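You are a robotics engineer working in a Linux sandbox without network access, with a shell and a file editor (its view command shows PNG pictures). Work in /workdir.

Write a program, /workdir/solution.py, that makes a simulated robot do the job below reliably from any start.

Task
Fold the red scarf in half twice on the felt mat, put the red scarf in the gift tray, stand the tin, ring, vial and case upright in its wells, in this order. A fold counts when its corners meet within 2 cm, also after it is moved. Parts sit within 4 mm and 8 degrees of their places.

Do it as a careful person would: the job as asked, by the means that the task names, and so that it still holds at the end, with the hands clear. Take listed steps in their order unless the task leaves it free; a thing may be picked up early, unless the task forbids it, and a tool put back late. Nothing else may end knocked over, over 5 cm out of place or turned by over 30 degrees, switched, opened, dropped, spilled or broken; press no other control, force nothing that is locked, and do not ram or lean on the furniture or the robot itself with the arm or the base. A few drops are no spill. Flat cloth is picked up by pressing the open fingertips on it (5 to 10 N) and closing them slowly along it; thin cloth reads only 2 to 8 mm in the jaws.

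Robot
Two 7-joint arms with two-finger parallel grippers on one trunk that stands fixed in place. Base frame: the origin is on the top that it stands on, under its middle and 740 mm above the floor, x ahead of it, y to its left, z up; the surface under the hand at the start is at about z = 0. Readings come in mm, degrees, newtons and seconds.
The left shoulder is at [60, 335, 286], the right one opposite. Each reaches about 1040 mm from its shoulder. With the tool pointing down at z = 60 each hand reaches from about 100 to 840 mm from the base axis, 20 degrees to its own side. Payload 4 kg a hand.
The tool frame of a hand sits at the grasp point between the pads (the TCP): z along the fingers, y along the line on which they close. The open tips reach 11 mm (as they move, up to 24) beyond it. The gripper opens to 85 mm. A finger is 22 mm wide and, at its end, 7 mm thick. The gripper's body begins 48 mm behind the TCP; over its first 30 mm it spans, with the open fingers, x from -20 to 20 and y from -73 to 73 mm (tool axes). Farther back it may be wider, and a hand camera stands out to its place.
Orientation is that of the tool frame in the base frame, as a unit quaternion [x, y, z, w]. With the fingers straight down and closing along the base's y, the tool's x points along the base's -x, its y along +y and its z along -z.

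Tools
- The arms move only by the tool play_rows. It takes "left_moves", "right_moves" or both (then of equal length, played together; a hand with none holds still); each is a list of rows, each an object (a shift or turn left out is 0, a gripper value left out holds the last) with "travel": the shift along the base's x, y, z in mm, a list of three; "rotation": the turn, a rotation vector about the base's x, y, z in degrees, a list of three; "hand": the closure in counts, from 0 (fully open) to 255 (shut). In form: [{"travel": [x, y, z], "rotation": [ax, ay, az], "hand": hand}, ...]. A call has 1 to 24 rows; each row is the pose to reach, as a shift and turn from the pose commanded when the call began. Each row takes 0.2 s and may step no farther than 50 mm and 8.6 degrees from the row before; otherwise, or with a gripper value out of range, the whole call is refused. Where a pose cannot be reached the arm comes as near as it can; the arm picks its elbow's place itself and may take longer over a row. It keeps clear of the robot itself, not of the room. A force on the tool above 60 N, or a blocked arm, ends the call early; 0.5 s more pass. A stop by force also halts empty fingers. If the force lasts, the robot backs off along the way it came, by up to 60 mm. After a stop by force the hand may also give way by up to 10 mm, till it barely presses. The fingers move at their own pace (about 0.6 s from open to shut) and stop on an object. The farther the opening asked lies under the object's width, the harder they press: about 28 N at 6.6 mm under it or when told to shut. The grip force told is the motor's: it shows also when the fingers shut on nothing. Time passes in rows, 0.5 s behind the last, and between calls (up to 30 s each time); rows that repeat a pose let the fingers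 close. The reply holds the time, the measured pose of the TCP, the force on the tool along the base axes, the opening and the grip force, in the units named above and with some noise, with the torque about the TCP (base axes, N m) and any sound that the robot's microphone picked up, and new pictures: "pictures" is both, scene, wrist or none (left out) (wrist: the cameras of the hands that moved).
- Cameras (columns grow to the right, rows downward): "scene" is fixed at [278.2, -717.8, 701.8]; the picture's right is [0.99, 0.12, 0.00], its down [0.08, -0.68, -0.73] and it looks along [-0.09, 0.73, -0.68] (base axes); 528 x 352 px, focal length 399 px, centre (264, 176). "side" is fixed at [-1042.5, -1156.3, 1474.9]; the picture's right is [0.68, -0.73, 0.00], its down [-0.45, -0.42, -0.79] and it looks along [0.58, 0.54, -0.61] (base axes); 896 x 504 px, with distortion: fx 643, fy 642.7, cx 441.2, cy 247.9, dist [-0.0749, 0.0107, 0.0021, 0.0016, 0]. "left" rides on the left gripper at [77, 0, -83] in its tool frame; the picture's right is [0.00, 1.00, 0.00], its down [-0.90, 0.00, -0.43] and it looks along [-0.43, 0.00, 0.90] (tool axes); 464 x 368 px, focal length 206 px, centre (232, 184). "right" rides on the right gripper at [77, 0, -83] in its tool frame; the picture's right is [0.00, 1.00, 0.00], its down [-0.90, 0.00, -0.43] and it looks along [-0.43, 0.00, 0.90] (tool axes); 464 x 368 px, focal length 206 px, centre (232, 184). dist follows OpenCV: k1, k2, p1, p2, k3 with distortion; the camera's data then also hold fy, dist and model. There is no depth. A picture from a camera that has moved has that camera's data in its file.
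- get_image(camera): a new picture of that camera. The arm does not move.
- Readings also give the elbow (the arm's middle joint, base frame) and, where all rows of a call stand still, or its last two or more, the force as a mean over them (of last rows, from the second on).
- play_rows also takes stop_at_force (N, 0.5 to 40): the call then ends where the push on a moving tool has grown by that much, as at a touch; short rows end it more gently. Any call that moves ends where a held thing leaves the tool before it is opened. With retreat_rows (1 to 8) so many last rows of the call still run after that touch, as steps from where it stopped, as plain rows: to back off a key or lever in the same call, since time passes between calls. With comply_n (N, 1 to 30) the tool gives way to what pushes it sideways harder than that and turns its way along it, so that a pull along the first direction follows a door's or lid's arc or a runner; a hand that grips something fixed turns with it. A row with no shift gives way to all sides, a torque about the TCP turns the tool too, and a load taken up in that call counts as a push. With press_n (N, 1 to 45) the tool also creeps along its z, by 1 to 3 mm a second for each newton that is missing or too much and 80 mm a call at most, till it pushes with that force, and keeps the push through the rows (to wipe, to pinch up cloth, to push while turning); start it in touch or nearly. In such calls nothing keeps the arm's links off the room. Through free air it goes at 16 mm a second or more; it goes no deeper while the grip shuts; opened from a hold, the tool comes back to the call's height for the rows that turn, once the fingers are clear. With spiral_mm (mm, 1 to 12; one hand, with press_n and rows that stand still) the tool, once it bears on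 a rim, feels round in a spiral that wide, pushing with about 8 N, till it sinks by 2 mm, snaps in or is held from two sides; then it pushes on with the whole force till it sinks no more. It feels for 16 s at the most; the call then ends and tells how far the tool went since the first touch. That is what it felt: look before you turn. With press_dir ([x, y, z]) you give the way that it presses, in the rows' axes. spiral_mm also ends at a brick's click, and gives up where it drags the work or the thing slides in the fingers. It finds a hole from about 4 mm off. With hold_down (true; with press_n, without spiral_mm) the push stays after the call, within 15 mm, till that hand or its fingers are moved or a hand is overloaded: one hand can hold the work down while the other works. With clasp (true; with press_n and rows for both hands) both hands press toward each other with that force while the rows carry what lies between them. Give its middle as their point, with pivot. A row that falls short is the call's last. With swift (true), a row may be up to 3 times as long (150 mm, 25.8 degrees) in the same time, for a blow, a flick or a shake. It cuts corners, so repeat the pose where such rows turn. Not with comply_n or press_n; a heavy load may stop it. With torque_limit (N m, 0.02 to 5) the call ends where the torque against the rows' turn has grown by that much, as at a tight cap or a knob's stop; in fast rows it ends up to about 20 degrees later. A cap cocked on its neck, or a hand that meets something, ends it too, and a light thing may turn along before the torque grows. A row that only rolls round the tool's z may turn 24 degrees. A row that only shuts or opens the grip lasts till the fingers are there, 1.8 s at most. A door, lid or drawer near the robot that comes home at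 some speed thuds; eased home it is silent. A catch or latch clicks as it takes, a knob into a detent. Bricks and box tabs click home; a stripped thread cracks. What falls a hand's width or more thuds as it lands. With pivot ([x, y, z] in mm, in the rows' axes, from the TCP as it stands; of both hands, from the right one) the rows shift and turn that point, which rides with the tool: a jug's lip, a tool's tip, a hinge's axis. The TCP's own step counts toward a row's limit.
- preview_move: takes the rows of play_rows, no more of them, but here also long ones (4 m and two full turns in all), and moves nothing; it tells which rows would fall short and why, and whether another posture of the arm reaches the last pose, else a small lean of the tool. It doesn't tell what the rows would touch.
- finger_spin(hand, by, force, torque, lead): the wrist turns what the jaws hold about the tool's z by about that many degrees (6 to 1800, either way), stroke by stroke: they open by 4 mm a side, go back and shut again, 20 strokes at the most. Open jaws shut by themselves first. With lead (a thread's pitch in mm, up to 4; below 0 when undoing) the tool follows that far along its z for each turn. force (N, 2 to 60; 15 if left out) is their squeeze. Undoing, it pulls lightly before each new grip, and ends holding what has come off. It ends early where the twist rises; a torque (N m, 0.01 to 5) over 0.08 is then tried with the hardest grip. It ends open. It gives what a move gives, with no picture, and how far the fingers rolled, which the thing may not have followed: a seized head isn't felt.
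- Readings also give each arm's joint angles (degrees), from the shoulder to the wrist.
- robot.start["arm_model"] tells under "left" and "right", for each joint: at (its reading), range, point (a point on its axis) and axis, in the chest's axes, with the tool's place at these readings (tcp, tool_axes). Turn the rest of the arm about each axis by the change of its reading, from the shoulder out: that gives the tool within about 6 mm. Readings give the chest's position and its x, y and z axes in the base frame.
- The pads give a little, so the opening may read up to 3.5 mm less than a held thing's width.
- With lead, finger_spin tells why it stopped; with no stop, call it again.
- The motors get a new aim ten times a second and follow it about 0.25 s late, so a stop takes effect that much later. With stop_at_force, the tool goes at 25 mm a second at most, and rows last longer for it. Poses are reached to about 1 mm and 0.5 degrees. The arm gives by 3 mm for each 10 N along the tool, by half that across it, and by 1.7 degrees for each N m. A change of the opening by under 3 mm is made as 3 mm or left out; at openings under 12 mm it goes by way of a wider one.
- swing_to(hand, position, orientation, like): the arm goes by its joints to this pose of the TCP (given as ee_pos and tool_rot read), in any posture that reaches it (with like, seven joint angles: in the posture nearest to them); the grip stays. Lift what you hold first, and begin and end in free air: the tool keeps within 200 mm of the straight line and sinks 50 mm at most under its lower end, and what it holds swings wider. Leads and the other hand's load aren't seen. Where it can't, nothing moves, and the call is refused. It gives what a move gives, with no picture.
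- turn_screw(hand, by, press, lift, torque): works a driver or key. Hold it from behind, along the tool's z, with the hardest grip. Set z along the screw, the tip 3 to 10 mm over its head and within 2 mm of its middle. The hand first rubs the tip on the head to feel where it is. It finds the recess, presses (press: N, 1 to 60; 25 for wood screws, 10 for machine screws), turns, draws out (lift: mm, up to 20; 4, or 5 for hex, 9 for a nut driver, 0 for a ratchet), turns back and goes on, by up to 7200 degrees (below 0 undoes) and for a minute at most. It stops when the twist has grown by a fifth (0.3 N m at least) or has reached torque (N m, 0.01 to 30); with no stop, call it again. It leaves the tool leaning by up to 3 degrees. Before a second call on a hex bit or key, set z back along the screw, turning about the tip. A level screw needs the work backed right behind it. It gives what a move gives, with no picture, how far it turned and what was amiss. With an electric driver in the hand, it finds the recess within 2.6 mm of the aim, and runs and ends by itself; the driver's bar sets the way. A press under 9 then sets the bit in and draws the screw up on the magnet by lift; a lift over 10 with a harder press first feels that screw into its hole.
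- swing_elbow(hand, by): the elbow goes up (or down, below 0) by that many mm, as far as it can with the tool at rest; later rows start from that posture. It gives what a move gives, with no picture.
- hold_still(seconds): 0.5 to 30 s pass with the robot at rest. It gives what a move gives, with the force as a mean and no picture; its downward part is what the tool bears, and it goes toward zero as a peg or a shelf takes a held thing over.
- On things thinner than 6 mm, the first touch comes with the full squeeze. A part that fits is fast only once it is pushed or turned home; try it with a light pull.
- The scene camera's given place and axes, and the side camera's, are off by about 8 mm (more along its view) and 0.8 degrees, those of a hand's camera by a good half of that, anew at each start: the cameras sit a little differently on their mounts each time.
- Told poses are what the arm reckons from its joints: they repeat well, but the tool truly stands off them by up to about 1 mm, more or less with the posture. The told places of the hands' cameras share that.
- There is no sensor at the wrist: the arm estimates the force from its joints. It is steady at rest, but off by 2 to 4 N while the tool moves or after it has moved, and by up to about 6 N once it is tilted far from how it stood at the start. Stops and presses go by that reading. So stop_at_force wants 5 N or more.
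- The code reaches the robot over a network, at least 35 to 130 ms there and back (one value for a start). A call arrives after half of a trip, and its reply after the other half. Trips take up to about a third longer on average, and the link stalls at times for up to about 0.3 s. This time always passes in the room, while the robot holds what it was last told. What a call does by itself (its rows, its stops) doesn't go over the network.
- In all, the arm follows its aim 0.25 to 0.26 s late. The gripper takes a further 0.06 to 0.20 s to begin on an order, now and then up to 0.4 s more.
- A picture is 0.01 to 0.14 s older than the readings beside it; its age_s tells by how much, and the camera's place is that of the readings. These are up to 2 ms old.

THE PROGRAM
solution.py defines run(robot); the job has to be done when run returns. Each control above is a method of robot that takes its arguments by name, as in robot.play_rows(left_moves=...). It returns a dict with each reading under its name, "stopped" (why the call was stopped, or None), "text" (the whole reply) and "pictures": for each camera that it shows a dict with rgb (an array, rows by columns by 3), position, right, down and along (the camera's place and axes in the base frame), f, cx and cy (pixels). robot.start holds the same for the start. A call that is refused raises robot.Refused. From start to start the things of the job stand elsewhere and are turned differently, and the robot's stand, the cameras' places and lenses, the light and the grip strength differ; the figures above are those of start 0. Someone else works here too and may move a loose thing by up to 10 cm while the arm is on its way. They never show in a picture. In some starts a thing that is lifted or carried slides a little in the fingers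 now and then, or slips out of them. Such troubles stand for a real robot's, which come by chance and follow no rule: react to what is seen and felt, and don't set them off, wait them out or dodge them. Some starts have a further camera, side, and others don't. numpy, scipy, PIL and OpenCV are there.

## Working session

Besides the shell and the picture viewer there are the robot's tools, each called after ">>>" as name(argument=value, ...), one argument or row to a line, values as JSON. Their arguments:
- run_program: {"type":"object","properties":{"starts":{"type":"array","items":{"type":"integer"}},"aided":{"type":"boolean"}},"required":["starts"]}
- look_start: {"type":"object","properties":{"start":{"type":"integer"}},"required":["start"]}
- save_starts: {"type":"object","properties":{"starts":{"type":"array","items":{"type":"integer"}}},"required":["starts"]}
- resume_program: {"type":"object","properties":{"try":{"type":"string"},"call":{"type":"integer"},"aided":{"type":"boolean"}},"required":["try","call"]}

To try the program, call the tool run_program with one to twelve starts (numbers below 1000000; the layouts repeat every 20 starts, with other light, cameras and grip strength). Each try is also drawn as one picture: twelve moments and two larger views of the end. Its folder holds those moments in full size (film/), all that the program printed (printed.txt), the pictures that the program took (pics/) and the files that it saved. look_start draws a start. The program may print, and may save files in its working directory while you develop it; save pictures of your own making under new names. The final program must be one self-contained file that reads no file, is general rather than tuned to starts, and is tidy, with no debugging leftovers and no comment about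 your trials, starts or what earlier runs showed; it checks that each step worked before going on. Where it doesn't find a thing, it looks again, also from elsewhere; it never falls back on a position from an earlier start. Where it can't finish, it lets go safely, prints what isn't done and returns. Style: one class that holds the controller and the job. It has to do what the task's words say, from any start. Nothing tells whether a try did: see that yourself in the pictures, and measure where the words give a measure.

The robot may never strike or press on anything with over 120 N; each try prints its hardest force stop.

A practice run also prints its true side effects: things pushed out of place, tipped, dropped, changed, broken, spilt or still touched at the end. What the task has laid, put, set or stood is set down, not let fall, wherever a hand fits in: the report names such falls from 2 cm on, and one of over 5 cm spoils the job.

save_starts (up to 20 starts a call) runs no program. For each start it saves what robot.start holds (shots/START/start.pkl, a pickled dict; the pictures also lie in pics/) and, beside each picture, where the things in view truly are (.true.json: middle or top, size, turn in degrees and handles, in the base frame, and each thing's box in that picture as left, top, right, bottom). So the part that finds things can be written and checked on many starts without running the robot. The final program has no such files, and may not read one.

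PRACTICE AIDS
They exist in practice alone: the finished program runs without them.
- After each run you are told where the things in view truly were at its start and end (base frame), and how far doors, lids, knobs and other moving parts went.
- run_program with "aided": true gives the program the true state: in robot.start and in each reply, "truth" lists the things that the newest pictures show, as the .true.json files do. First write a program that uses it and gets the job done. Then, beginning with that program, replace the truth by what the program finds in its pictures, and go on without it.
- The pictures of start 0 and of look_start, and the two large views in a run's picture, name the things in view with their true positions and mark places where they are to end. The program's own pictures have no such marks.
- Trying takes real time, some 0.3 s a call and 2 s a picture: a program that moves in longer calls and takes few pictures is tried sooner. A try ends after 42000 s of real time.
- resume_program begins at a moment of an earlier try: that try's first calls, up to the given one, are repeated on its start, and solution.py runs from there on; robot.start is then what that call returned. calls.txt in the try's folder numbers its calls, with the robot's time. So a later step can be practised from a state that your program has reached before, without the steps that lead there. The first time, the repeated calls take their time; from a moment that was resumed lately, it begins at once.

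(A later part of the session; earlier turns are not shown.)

View /tmp/s.png

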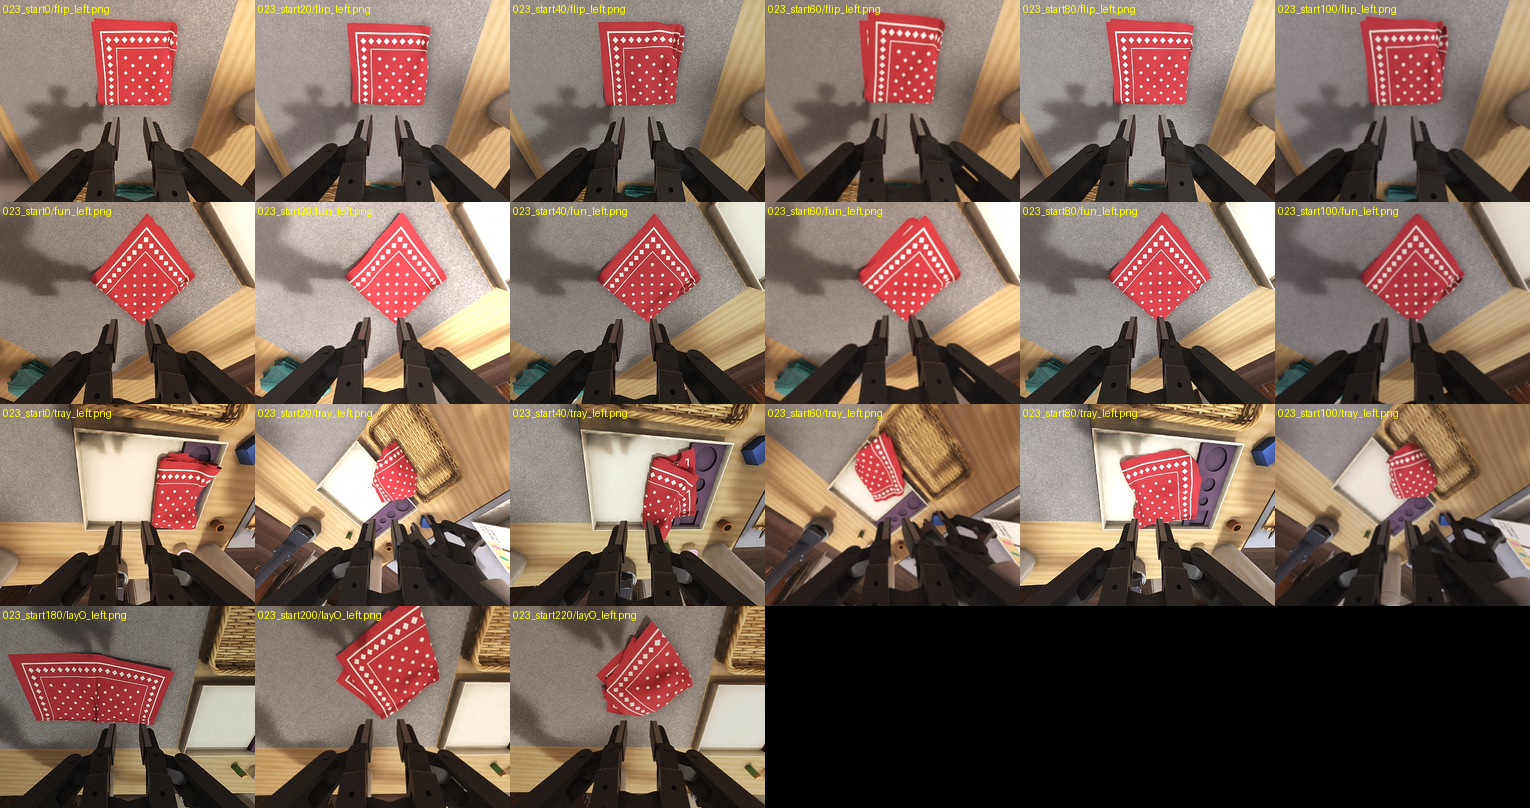

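```bash
cd /workdir; ls; ls runs | tail -15
```

```text
an.py
dev
lg.py
pics
pred.py
runs
sheet.py
shots
solution.py
start0
tbl.py
022_start40
022_start60
022_start80
023_start0
023_start100
023_start120
023_start140
023_start160
023_start180
023_start20
023_start200
023_start220
023_start40
023_start60
023_start80
```

```bash
cd /workdir; cat dev/base.py; cat dev/dbg.py; cat dev/ex.py
```

```text
"""Motion layer (dev copy)."""
import numpy as np
from scipy.spatial.transform import Rotation as Rot

SIDES = ("left", "right")
DOWN = Rot.from_quat([0, 1, 0, 0])
UP = np.array([0.0, 0.0, 1.0])


class Base:
    def __init__(self, robot):
        self.robot = robot
        self.now = robot.start
        self.model = {s: {k: np.array(v, float) for k, v in robot.start["arm_model"][s].items()} for s in SIDES}
        self.chest = np.array(robot.start["chest position"], float)
        self.chest_axes = np.array(robot.start["chest axes"], float).T

    def call(self, name, **args):
        reply = getattr(self.robot, name)(**args)
        if "left_ee_pos" in reply:
            self.now = reply
        return reply

    def pos(self, side):
        return np.array(self.now[side + "_ee_pos"], float)

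    def ori(self, side):
        return Rot.from_quat(self.now[side + "_tool_rot"])

    def joints(self, side):
        return np.array(self.now[side + "_joint angles"], float)

    def width(self, side):
        return float(self.now[side + "_width"])

    @staticmethod
    def tool(yaw, tilt=0.0, roll=0.0):
        return (Rot.from_euler("z", yaw, degrees=True) * DOWN * Rot.from_euler("y", -tilt, degrees=True)
                * Rot.from_euler("x", roll, degrees=True))

    @staticmethod
    def counts(width):
        return int(round(np.clip(255 * (1 - width / 85.0), 0, 255)))

    @staticmethod
    def tip(width):
        return 24.0 - 13.0 * (width / 85.0) ** 2

    def chain(self, side, q):
        m = self.model[side]
        turn, shift = self.chest_axes, self.chest
        points, axes = np.empty((7, 3)), np.empty((7, 3))
        steps = Rot.from_rotvec(m["axis"] * np.radians(q - m["at"])[:, None]).as_matrix()
        for i in range(7):
            points[i] = turn @ m["point"][i] + shift
            axes[i] = turn @ m["axis"][i]
            turn = turn @ steps[i]
            shift = points[i] - turn @ m["point"][i]
        return turn @ m["tcp"] + shift, turn @ m["tool_axes"].T, points, axes

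    def solve(self, side, pos, rot, seed, margin=4.0):
        lo, hi = self.model[side]["range"].T + np.array([[margin], [-margin]])
        q, goal = np.clip(seed, lo, hi), rot.as_matrix()
        for step in range(60):
            tcp, axes_now, points, axes = self.chain(side, q)
            err = np.r_[(pos - tcp) / 300.0, Rot.from_matrix(goal @ axes_now.T).as_rotvec()]
            if np.abs(err).max() < 2e-3 and step > 5:
                return q
            jac = np.vstack([np.cross(axes, tcp - points).T / 300.0, axes.T])
            inv = jac.T @ np.linalg.inv(jac @ jac.T + 2e-3 * np.eye(6))
            wish = np.zeros(7)
            wish[2] = -0.3 * np.radians(q[2]) * (step < 25)
            dq = inv @ err + wish - inv @ (jac @ wish)
            q = np.clip(q + np.degrees(dq * min(1.0, 0.4 / max(np.abs(dq).max(), 1e-9))), lo, hi)
        return None

    def posture(self, side, pos, rot):
        """Elbow-up joint angles for a tool pose, or None."""
        m = self.model[side]
        wrist = pos - 309.0 * rot.apply(UP)
        reach = wrist - (self.chest + m["point"][1])
        q = np.array([np.degrees(np.arctan2(reach[1], reach[0])) * np.sign(m["axis"][0][2]), 25, 0, 100, 0, 55, 0.0])
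        _, now, _, axes = self.chain(side, q)
        twist = Rot.from_matrix(rot.as_matrix() @ now.T).as_quat()
        q[6] = (np.degrees(2 * np.arctan2(twist[:3] @ axes[6], twist[3])) + 180) % 360 - 180
        return self.solve(side, pos, rot, q)

    def swing(self, side, pos, rot):
        pos = np.array(pos, float)
        like = self.posture(side, pos, rot)
        extra = {} if like is None else {"like": like.tolist()}
        return self.call("swing_to", hand=side, position=pos.tolist(), orientation=rot.as_quat().tolist(), **extra)

    def move(self, goals, grip=None, step=45.0, turn=8.0, pictures="none", **options):
        """goals: side -> pose or list of poses; a pose is a position or (position, rotation)."""
        paths = {s: [g if isinstance(g, tuple) else (g, None) for g in (v if isinstance(v, list) else [v])]
                 for s, v in goals.items()}
        last = {s: (self.pos(s), self.ori(s)) for s in paths}
        rows = []
        for k in range(len(next(iter(paths.values())))):
            legs = {s: (np.array(p[k][0], float), last[s][1] if p[k][1] is None else p[k][1]) for s, p in paths.items()}
            spin = {s: (legs[s][1] * last[s][1].inv()).as_rotvec() for s in paths}
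            n = max(1, *(int(np.ceil(max(np.linalg.norm(legs[s][0] - last[s][0]) / step,
                                         np.degrees(np.linalg.norm(spin[s])) / turn))) for s in paths))
            for f in np.arange(1, n + 1) / n:
                rows.append({s: (last[s][0] + f * (legs[s][0] - last[s][0]), Rot.from_rotvec(f * spin[s]) * last[s][1])
                             for s in paths})
            last = legs
        for first in range(0, len(rows), 24):
            args = {}
            for s in paths:
                here, facing = self.pos(s), self.ori(s)
                args[s + "_moves"] = [{"travel": (r[s][0] - here).tolist(),
                                       "rotation": np.degrees((r[s][1] * facing.inv()).as_rotvec()).tolist()}
                                      for r in rows[first:first + 24]]
                if grip is not None:
                    for row in args[s + "_moves"]:
                        row["hand"] = self.counts(grip)
            reply = self.call("play_rows", pictures=pictures if first + 24 >= len(rows) else "none", **args, **options)
            if reply["stopped"] or "out of reach" in reply["text"]:
                return False
        return True

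    def rows(self, rows, **options):
        return self.call("play_rows", **{s + "_moves": r for s, r in rows.items()}, **options)
import os,time,pickle,numpy as np
from PIL import Image
_f=open('log.txt','w')
def log(*a):
    _f.write(' '.join(str(x) for x in a)+'\n'); _f.flush()
START=int(os.getcwd().split('start')[-1].split('_')[0])
def ri(v): return str(np.round(np.array(v,float)).astype(int).tolist()).replace(' ','')
class Dbg:
    n=0; tag=''; truth=None
    def note(s,o):
        if s.truth is None: s.truth={}
        for x in o.get('truth',[]) or []:
            s.truth[x['name']+('_top' if 'top' in x else '')]=x
    def call(s,name,**k):
        t=time.time(); s.n+=1
        try: o=super().call(name,**k)
        except s.robot.Refused as e:
            log(f'[{s.n} {s.tag} {name}] REFUSED',e); raise
        line=f"[{s.n} {s.tag} {name.replace('play_rows','')}] r{time.time()-t:.0f} t={o.get('clock')}"
        if 'left_ee_pos' in o:
            for h in ('left','right'):
                if h+'_moves' in k or k.get('hand')==h: line+=f" {h[0]}{ri(o[h+'_ee_pos'])} F{ri(o[h+'_contact_force'])} w{o[h+'_width']} g{o[h+'_grip_force']:.0f} q{ri(o[h+'_joint angles'])}"
        s.note(o)
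        for x in o.get('truth',[]) or []:
            if x['name']=='red scarf': line+=f" S{ri(x['own_corners'])} top{x['top_z']:.0f} op{x['lies_open']}"
        extra=[l for l in o['text'].split('\n') if not l.startswith(('clock','left_','right_','chest','left joints allow','right joints allow','left mean','right mean'))]
        log(line,*extra)
        return o
    def save(s,name,cams=None):
        for cam,p in s.now['pictures'].items():
            if cams and cam not in cams: continue
            Image.fromarray(np.asarray(p['rgb'],np.uint8)).save(f'{name}_{cam}.png')
            pickle.dump({**p,'ee':s.now.get(cam+'_ee_pos'),'rot':s.now.get(cam+'_tool_rot'),'truth':s.truth},open(f'{name}_{cam}.pkl','wb'))
from base import *
from dbg import *
class X(Dbg,Base):
    def sc(s):
        t=s.truth['red scarf']; return np.array(t['own_corners']),t['top_z'],t['lies_open']
    def pair(s,c,z,ang,half,yaw,roll=0,tilt=0):
        d=np.array([np.cos(np.radians(ang)),np.sin(np.radians(ang))])*half
        return {'left':(np.r_[c+d,z],s.tool(yaw,-tilt,roll)),'right':(np.r_[c-d,z],s.tool(yaw,tilt,roll))}
    def seq(s,L,**k): return s.move({h:[p[h] for p in L] for h in SIDES},**k)
    def touch(s,at,w,F,z=3):
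        s.tag='down'; s.move({h:[(np.r_[p[:2],s.tip(w)+z+25],r),(np.r_[p[:2],s.tip(w)+z+3],r)] for h,(p,r) in at.items()},grip=w)
        s.tag='press'; s.rows({h:[{}]*4 for h in at},press_n=F,press_dir=[0,0,-1])
    def close(s,hands,prof,F):
        s.tag='close'; s.rows({h:[{'hand':s.counts(w),'rotation':[0,0,a]} for w,a in prof] for h in hands},press_n=F,press_dir=[0,0,-1])
    def shut(s,hands,**k):
        s.tag='shut'; s.rows({h:[{'hand':255}] for h in hands},**k)
def ramp(w0,w1,a0=0,a1=0,st=4.5,n=None):
    n=n or max(1,int(round(abs(w0-w1)/st))); return [(w0+(w1-w0)*(i+1)/n,a0+(a1-a0)*(i+1)/n) for i in range(n)]
def closeall(s,hands,st,F,end=8):
    for i in range(4):
        w=max(s.width(h) for h in hands)
        if w<end+4: break
        s.close(hands,ramp(w,end,st=st),F)
X.closeall=closeall
def edge(s,at,d,g,prof,F,pics='none'):
    """at: hand->(edge point xy, inward xy, yaw). prof: list of (w, roll); inner finger stays put"""
    def pose(h,w,roll):
        e,u,yaw=at[h]; u=np.r_[u,0]; R=Rot.from_rotvec(np.cross(UP,u)*np.radians(roll))
        inner=R.apply(u*w/2-UP*s.tip(w)); outer=R.apply(-u*w/2-UP*s.tip(w))
        p=np.r_[e,0]+u*d-inner; p[2]=3+max(1-inner[2],-outer[2])
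        return p,R*s.tool(yaw)
    w0,r0=d+g,prof[0][1]; P0={h:pose(h,w0,r0) for h in at}
    s.tag='down'; s.move({h:[(p+[0,0,30],r),(p+[0,0,3],r)] for h,(p,r) in P0.items()},grip=w0)
    s.tag='press'; s.rows({h:[{}]*4 for h in at},press_n=F,press_dir=[0,0,-1])
    s.tag='close'
    s.rows({h:[{'hand':s.counts(w),'travel':(pose(h,w,r)[0]-P0[h][0]).tolist(),'rotation':np.degrees((pose(h,w,r)[1]*P0[h][1].inv()).as_rotvec()).tolist()} for w,r in prof] for h in at},press_n=F,press_dir=[0,0,-1],pictures=pics)
X.edge=edge
def contact_pose(s,pt,yaw,tilt,w,lift=0):
    """pose whose lowest pad edge lies at pt"""
    R=s.tool(yaw,tilt); low=R.apply([11*np.sign(tilt),0,s.tip(w)])
    return np.r_[pt[:2],3.8+lift]-low,R
def slide(s,hands,w0,w1,F,st=4.0,**k):
    s.tag='slide'
    return s.rows({h:[{'hand':s.counts(x),'travel':(-s.ori(h).apply(UP)*(s.tip(x)-s.tip(w0))).tolist()} for x,_ in ramp(w0,w1,st=st)] for h in hands},press_n=F,press_dir=[0,0,-1],**k)
X.contact_pose=contact_pose; X.slide=slide
```

```bash
cd /workdir; cat dev/fold.py; cat solution.py; cat dev/viz.py; cat lg.py; cat sheet.py
```

```text
from ex import *
import re
class Fo(X):
    def lean(s,side,pos,yaw,minx=300):
        sh=s.chest+s.model[side]['point'][1]
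        d=np.array([max(0,minx-pos[0]),0.0]) if minx else np.zeros(2)
        for i in range(60):
            v=pos+np.r_[d,np.sqrt(309**2-d@d)]-sh
            if np.linalg.norm(v)<712: break
            d[1]-=np.sign(v[1])*3
        n=np.linalg.norm(d)
        return pos,Rot.from_rotvec(np.cross(UP,np.r_[d,0])/max(n,1e-9)*np.arcsin(n/309))*s.tool(yaw)
    def duo(s,c,z,ang,half,yaws,minx=0):
        d=np.array([np.cos(np.radians(ang)),np.sin(np.radians(ang))])*half
        return {'left':s.lean('left',np.r_[c+d,z],yaws[0],minx),'right':s.lean('right',np.r_[c-d,z],yaws[1],minx)}
    def pinch1(s,at,w,F,st=4.0,keep=0,z=0):
        hs=list(at)
        s.tag='down'; s.mv({h:[s.contact_pose(p,y,0,w,25+z),s.contact_pose(p,y,0,w,1+z)] for h,(p,y) in at.items()},grip=w)
        s.tag='press'; s.rows({h:[{}]*4 for h in hs},press_n=F,press_dir=[0,0,-1])
        for i in range(4):
            x=max(s.width(h) for h in hs)
            if x<14: break
            s.tag='slide'; s.rows({h:[{'hand':s.counts(v),'travel':[keep*(v-x)/2,0,s.tip(v)-s.tip(x)]} for v,_ in ramp(x,10 if F>12 else 7,st=st)] for h in hs},press_n=F,press_dir=[0,0,-1])
            if F>12: F=8; s.rows({h:[{}]*3 for h in hs},press_n=F,press_dir=[0,0,-1])
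        top=s.sc()[1]
        s.shut(hs)
        return top
    def mv(s,g,**k):
        if s.move(g,**k): return True
        if 'left the tool' in s.now['text']: return s.move({h:v[-1] if isinstance(v,list) else v for h,v in g.items()},**k)
    def pinch(s,at,w,F,name,need=0.35,dw=5,**k):
        hist={h:[] for h in at}; todo=list(at)
        for n in range(3):
            top=s.pinch1({h:at[h] for h in todo},w+(dw if n else 0),F,**k)
            for h in todo: hist[h].append((s.width(h),round(top)))
            todo=[h for h in at if s.width(h)<need]
            if not todo: break
            s.tag='up'; s.mv({h:s.pos(h)+[0,0,25] for h in todo})
            s.rows({h:[{'hand':s.counts(w+dw)}] for h in todo})
        log('P',name,'w',w,'F',F,hist)
        return not todo
    def go(s,L,**k): return s.mv({h:[p[h] for p in L] for h in SIDES},**k)
    def report(s,name):
        C,top,op=s.sc(); d=lambda i,j:ri((C[i]-C[j])[:2])
        D=max(np.linalg.norm(C[i]-C[j]) for i in range(4) for j in range(i))
        if name.endswith('1'): log('R',name,d(0,3),d(1,2),'top',round(top),'op',op,'W',s.width('left'),s.width('right'))
        else: log('R',name,ri(C[:,:2]-C[:,:2].mean(0)),'z',ri(C[:,2]),'max',round(D),'top',round(top),'op',op,'W',s.width('left'),s.width('right'))
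LAY=((30,222),(55,190),(255,50),(280,36))
def fold1(b,th=6,F=42,w=33):
    c=np.array(b.truth['red scarf']['centre'][:2]); H=161; Y=(90,90)
    for h,sg in (('left',1),('right',-1)): b.swing(h,np.r_[c+[0,sg*H],150],b.tool(90+th))
    if not b.pinch({'left':(c+[0,H],90+th),'right':(c-[0,H],90+th)},w,F,'f1',dw=0,need=1.0): return
    H-=2; c0=np.array([c[0]-135,np.clip(100,c[1]-70,c[1]+110)])
    b.tag='lift'; b.go([b.duo(c,100,90,H,Y),b.duo(c,235,90,H,Y),b.duo(c0,235,90,H,Y,265)],step=35)
    b.rows({h:[{}]*5 for h in SIDES})
    b.tag='lay'; b.go([b.duo(c0+[x,0],z,90,H,Y,265) for x,z in LAY],step=25); b.report('lay1')
    return c,c0+[280,0],H
def arc(b,O,H,beta,rho,dl,sg=1,ze=40,dyaw=0):
    P=[]
    for f in np.radians(np.arange(15,181,15)):
        s=H*rho*np.sin(f); yaw=90+np.degrees(f)*(1+dyaw/180) if sg>0 else 270-np.degrees(f)
        P.append((np.r_[O+[-s*np.cos(np.radians(beta))-dl*f/np.pi,sg*H*np.cos(f)],36+s*np.sin(np.radians(beta))+0.8*dl*f/np.pi],b.tool(yaw)))
    P.append((np.r_[O+[0,-sg*H],ze],b.tool(270 if sg>0 else 90)))
    return P
def fold1m(b,th=6,F=42,w=33):
    c=np.array(b.truth['red scarf']['centre'][:2]); H=161; Y=(270,270)
    for h,sg in (('left',1),('right',-1)): b.swing(h,np.r_[c+[0,sg*H],150],b.tool(270+th))
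    if not b.pinch({'left':(c+[0,H],270+th),'right':(c-[0,H],270+th)},w,F,'f1',dw=0,need=1.0): return
    H-=2; c0=np.array([590,np.clip(100,c[1]-25,c[1]+110)])
    b.tag='lift'; b.go([b.duo(c,100,90,H,Y),b.duo(c,235,90,H,Y),b.duo((c+c0)/2,235,90,H,Y),b.duo(c0,235,90,H,Y)],step=35)
    b.rows({h:[{}]*5 for h in SIDES})
    b.tag='lay'; b.go([b.duo(c0-[x,0],z,90,H,Y) for x,z in LAY],step=25); b.report('lay1')
    return c,c0-[280,0],H
def arcm(b,O,H,beta,rho,dl,end=(0,0),ze=40):
    P=[]
    for f in np.radians(np.arange(15,181,15)):
        s=H*rho*np.sin(f); u=f/np.pi
        P.append((np.r_[O+np.array(end)*u+[s*np.cos(np.radians(beta))+dl*u,H*np.cos(f)],36+s*np.sin(np.radians(beta))+0.7*dl*u],b.tool(270-np.degrees(f))))
    P.append((np.r_[O+end+[0,-H],ze],b.tool(90)))
    return P
def yaw_for(d,lo=30):
    """yaw whose closing direction is d"""
    return (np.degrees(np.arctan2(d[1],d[0]))-90-lo)%180+lo
def funnel(b,h,u,gap=30,over=5,z=3):
    u=np.array(u,float)/np.linalg.norm(u); v=np.array([-u[1],u[0]]); C=b.sc()[0][:,:2]; a=C@u; l=C@v; m=l.mean()
    pen=gap/2-11; a0=(a-np.abs(l-m)).min()+pen-14; a1=a.max()+pen+over; y=yaw_for(v,60)
    p=u*a0+v*m; b.tag='fdown'; b.mv({h:[b.contact_pose(p,y,0,gap,60),b.contact_pose(p,y,0,gap,z-3)]},grip=gap)
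    b.rows({h:[{}]*3},press_n=7,press_dir=[0,0,-1]); n=int((a1-a0)/5)+1
    b.tag='funnel'; b.rows({h:[{'travel':list(u*(a1-a0)*min(1,(i+1)/n))+[0]} for i in range(min(24,n+1))]},press_n=7,press_dir=[0,0,-1]); b.report('pushed')
    p=b.pos(h); b.mv({h:[p+np.r_[-u*8,8],p+np.r_[-u*15,60]]},step=10); b.report('funnel')
def edge_pinch(b,h,e,n,w=60,ins=30,F=8,z=5):
    """e: point on the edge, n: outward normal"""
    p=e+n*(w/2-ins); y=yaw_for(n,60)
    b.tag='down'; b.mv({h:[b.contact_pose(p,y,0,w,70),b.contact_pose(p,y,0,w,z)]},grip=w)
    b.rows({h:[{}]*4},press_n=F,press_dir=[0,0,-1])
    b.rows({h:[{'hand':b.counts(v),'travel':list(n*(v-w)/2)+[b.tip(v)-b.tip(w)]} for v,_ in ramp(w,8,st=4)]},press_n=F,press_dir=[0,0,-1]); b.shut([h])
import sys; sys.path.insert(0,'/workdir/dev')
from fold import *
def run(robot):
    b=Fo(robot); b.note(robot.start); k=START//20%12; L='left'
    r=fold1m(b)
    if r is None: return
    c,O,H=r; bay=c+[-108,-390]
    b.tag='open'; b.rows({'right':[{'hand':b.counts(26)}]})
    b.tag='away'; b.mv({'right':[np.r_[O+[-5,-H],110],np.r_[O+[90,-H-330],200]]})
    def look(n,p): b.tag='up'; b.mv({L:[b.pos(L)+[0,0,70],np.r_[p,190]]},pictures='wrist'); b.save(n); b.report(n)
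    if k>=9:
        b.rows({L:[{'hand':b.counts(26)}]}); b.mv({L:b.pos(L)+[-5,0,70]})
        p=np.array([O[0]+4,b.sc()[0][:,1].mean()]); t=(0,25,45)[k-9]
        if not b.pinch({L:(p,180)},40,12,'fO',z=5,need=1): return
        R=b.tool(180,t); q=p+[110,140]
        b.tag='lift'; b.mv({L:[np.r_[p+[20,0],120],(np.r_[p+[110,0],300],R),np.r_[q,300]]},step=30); b.rows({L:[{}]*5}); b.report('hangO')
        b.mv({L:[np.r_[q-[0,y],z] for y,z in ((30,285),(55,255),(300,55),(325,42))]},step=25)
        b.rows({L:[{'hand':b.counts(26)}]}); b.mv({L:(b.pos(L)+[0,0,70],b.tool(180))}); look('layO',q-[40,220]); return
    beta,rho,dl=((25,0.9,50),(35,0.92,40),(45,0.92,60))[k%3]; log('PAR',beta,rho,dl)
    b.tag='flip'; b.mv({L:arcm(b,O,H,beta,rho,dl)},step=25)
    b.tag='open'; b.rows({L:[{'hand':b.counts(26)}]}); look('flip',O+[80,-60])
    funnel(b,L,(-1,1),(30,22,40)[k//3]); look('fun',O+[80,-60])
    C=b.sc()[0][:,:2]; Q=np.array(b.truth['red scarf']['corners'])[:,:2]; K=C.mean(0)
    if k%2:
        e=Q[np.argmax(Q@[-1,1])]; n=np.array([-1,1])/2**.5; edge_pinch(b,L,e,n,65,42); ln=np.linalg.norm(K-e)-42
        q=bay-n*118; path=((0,ln+45),(10,ln+22),(ln-15,62),(ln+12,42))
    else:
        e=Q[np.argsort(Q[:,1])[2:]].mean(0); n=np.array([0,1.]); edge_pinch(b,L,e,n); ln=e[1]-K[1]-30
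        q=bay-n*92+[-8,0]; path=((0,ln+45),(10,ln+22),(ln-10,60),(ln+22,42))
    log('PAR n',n,ln); p=b.pos(L)[:2]
    b.tag='lift3'; b.mv({L:[np.r_[p-n*15,70],np.r_[p-n*(ln-30),ln+40],np.r_[p-n*(ln-30),ln+100],np.r_[q,ln+100]]},step=30); b.rows({L:[{}]*5}); b.report('lift3')
    b.tag='lay3'; b.mv({L:[np.r_[q+n*x,z] for x,z in path]},step=20)
    b.tag='open'; b.rows({L:[{'hand':b.counts(20)}]}); look('tray',bay+[0,20])
import numpy as np, cv2, pickle, json
from PIL import Image
def load(f):
    if f.endswith('.pkl'): return pickle.load(open(f,'rb'))
    p=json.load(open(f.replace('.png','.json'))); p['rgb']=np.array(Image.open(f).convert('RGB')); return p
def proj(p,P):
    d=np.asarray(P,float)-np.array(p['position']); z=d@np.array(p['along'])
    return np.stack([p['cx']+p['f']*(d@np.array(p['right']))/z,p['cy']+p['f']*(d@np.array(p['down']))/z],-1)
def ortho(p,x0,x1,y0,y1,z=3,s=2):
    # rows: x increasing downward, columns: y increasing to the right
    X,Y=np.meshgrid(np.arange(x0,x1,1/s),np.arange(y0,y1,1/s),indexing='ij')
    uv=proj(p,np.stack([X,Y,np.full_like(X,z)],-1)).astype(np.float32)
    return cv2.remap(np.asarray(p['rgb'],np.uint8),uv[...,0]-.5,uv[...,1]-.5,cv2.INTER_CUBIC)
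import sys,re,glob
run=sys.argv[1]; pat=sys.argv[2] if len(sys.argv)>2 else '.'; only=sys.argv[3:] 
for f in sorted(glob.glob(f'runs/{run}_start*/log.txt'),key=lambda f:int(f.split('start')[1].split('/')[0])):
    st=f.split('start')[1].split('/')[0]
    if only and st not in only: continue
    print('==',st)
    for l in open(f):
        if re.search(pat,l): print(re.sub(r' r\d+ t=[\d.]+','',re.sub(r' q\[[^\]]*\]','',l.rstrip()))[:330])
import sys
from PIL import Image, ImageDraw
# usage: sheet.py out cols scale files...
import os
out,cols,sc=sys.argv[1],int(sys.argv[2]),float(sys.argv[3]); fs=[f for f in sys.argv[4:] if os.path.exists(f)]
ims=[Image.open(f).convert('RGB') for f in fs]
ims=[i.resize((int(i.width*sc),int(i.height*sc)),Image.LANCZOS) for i in ims]
w=max(i.width for i in ims);h=max(i.height for i in ims)
W=Image.new('RGB',(w*cols,h*((len(ims)+cols-1)//cols)))
for k,(i,f) in enumerate(zip(ims,fs)):
    ImageDraw.Draw(i).text((3,3),f[5:],fill=(255,255,0))
    W.paste(i,(w*(k%cols),h*(k//cols)))
W.save(out)
```

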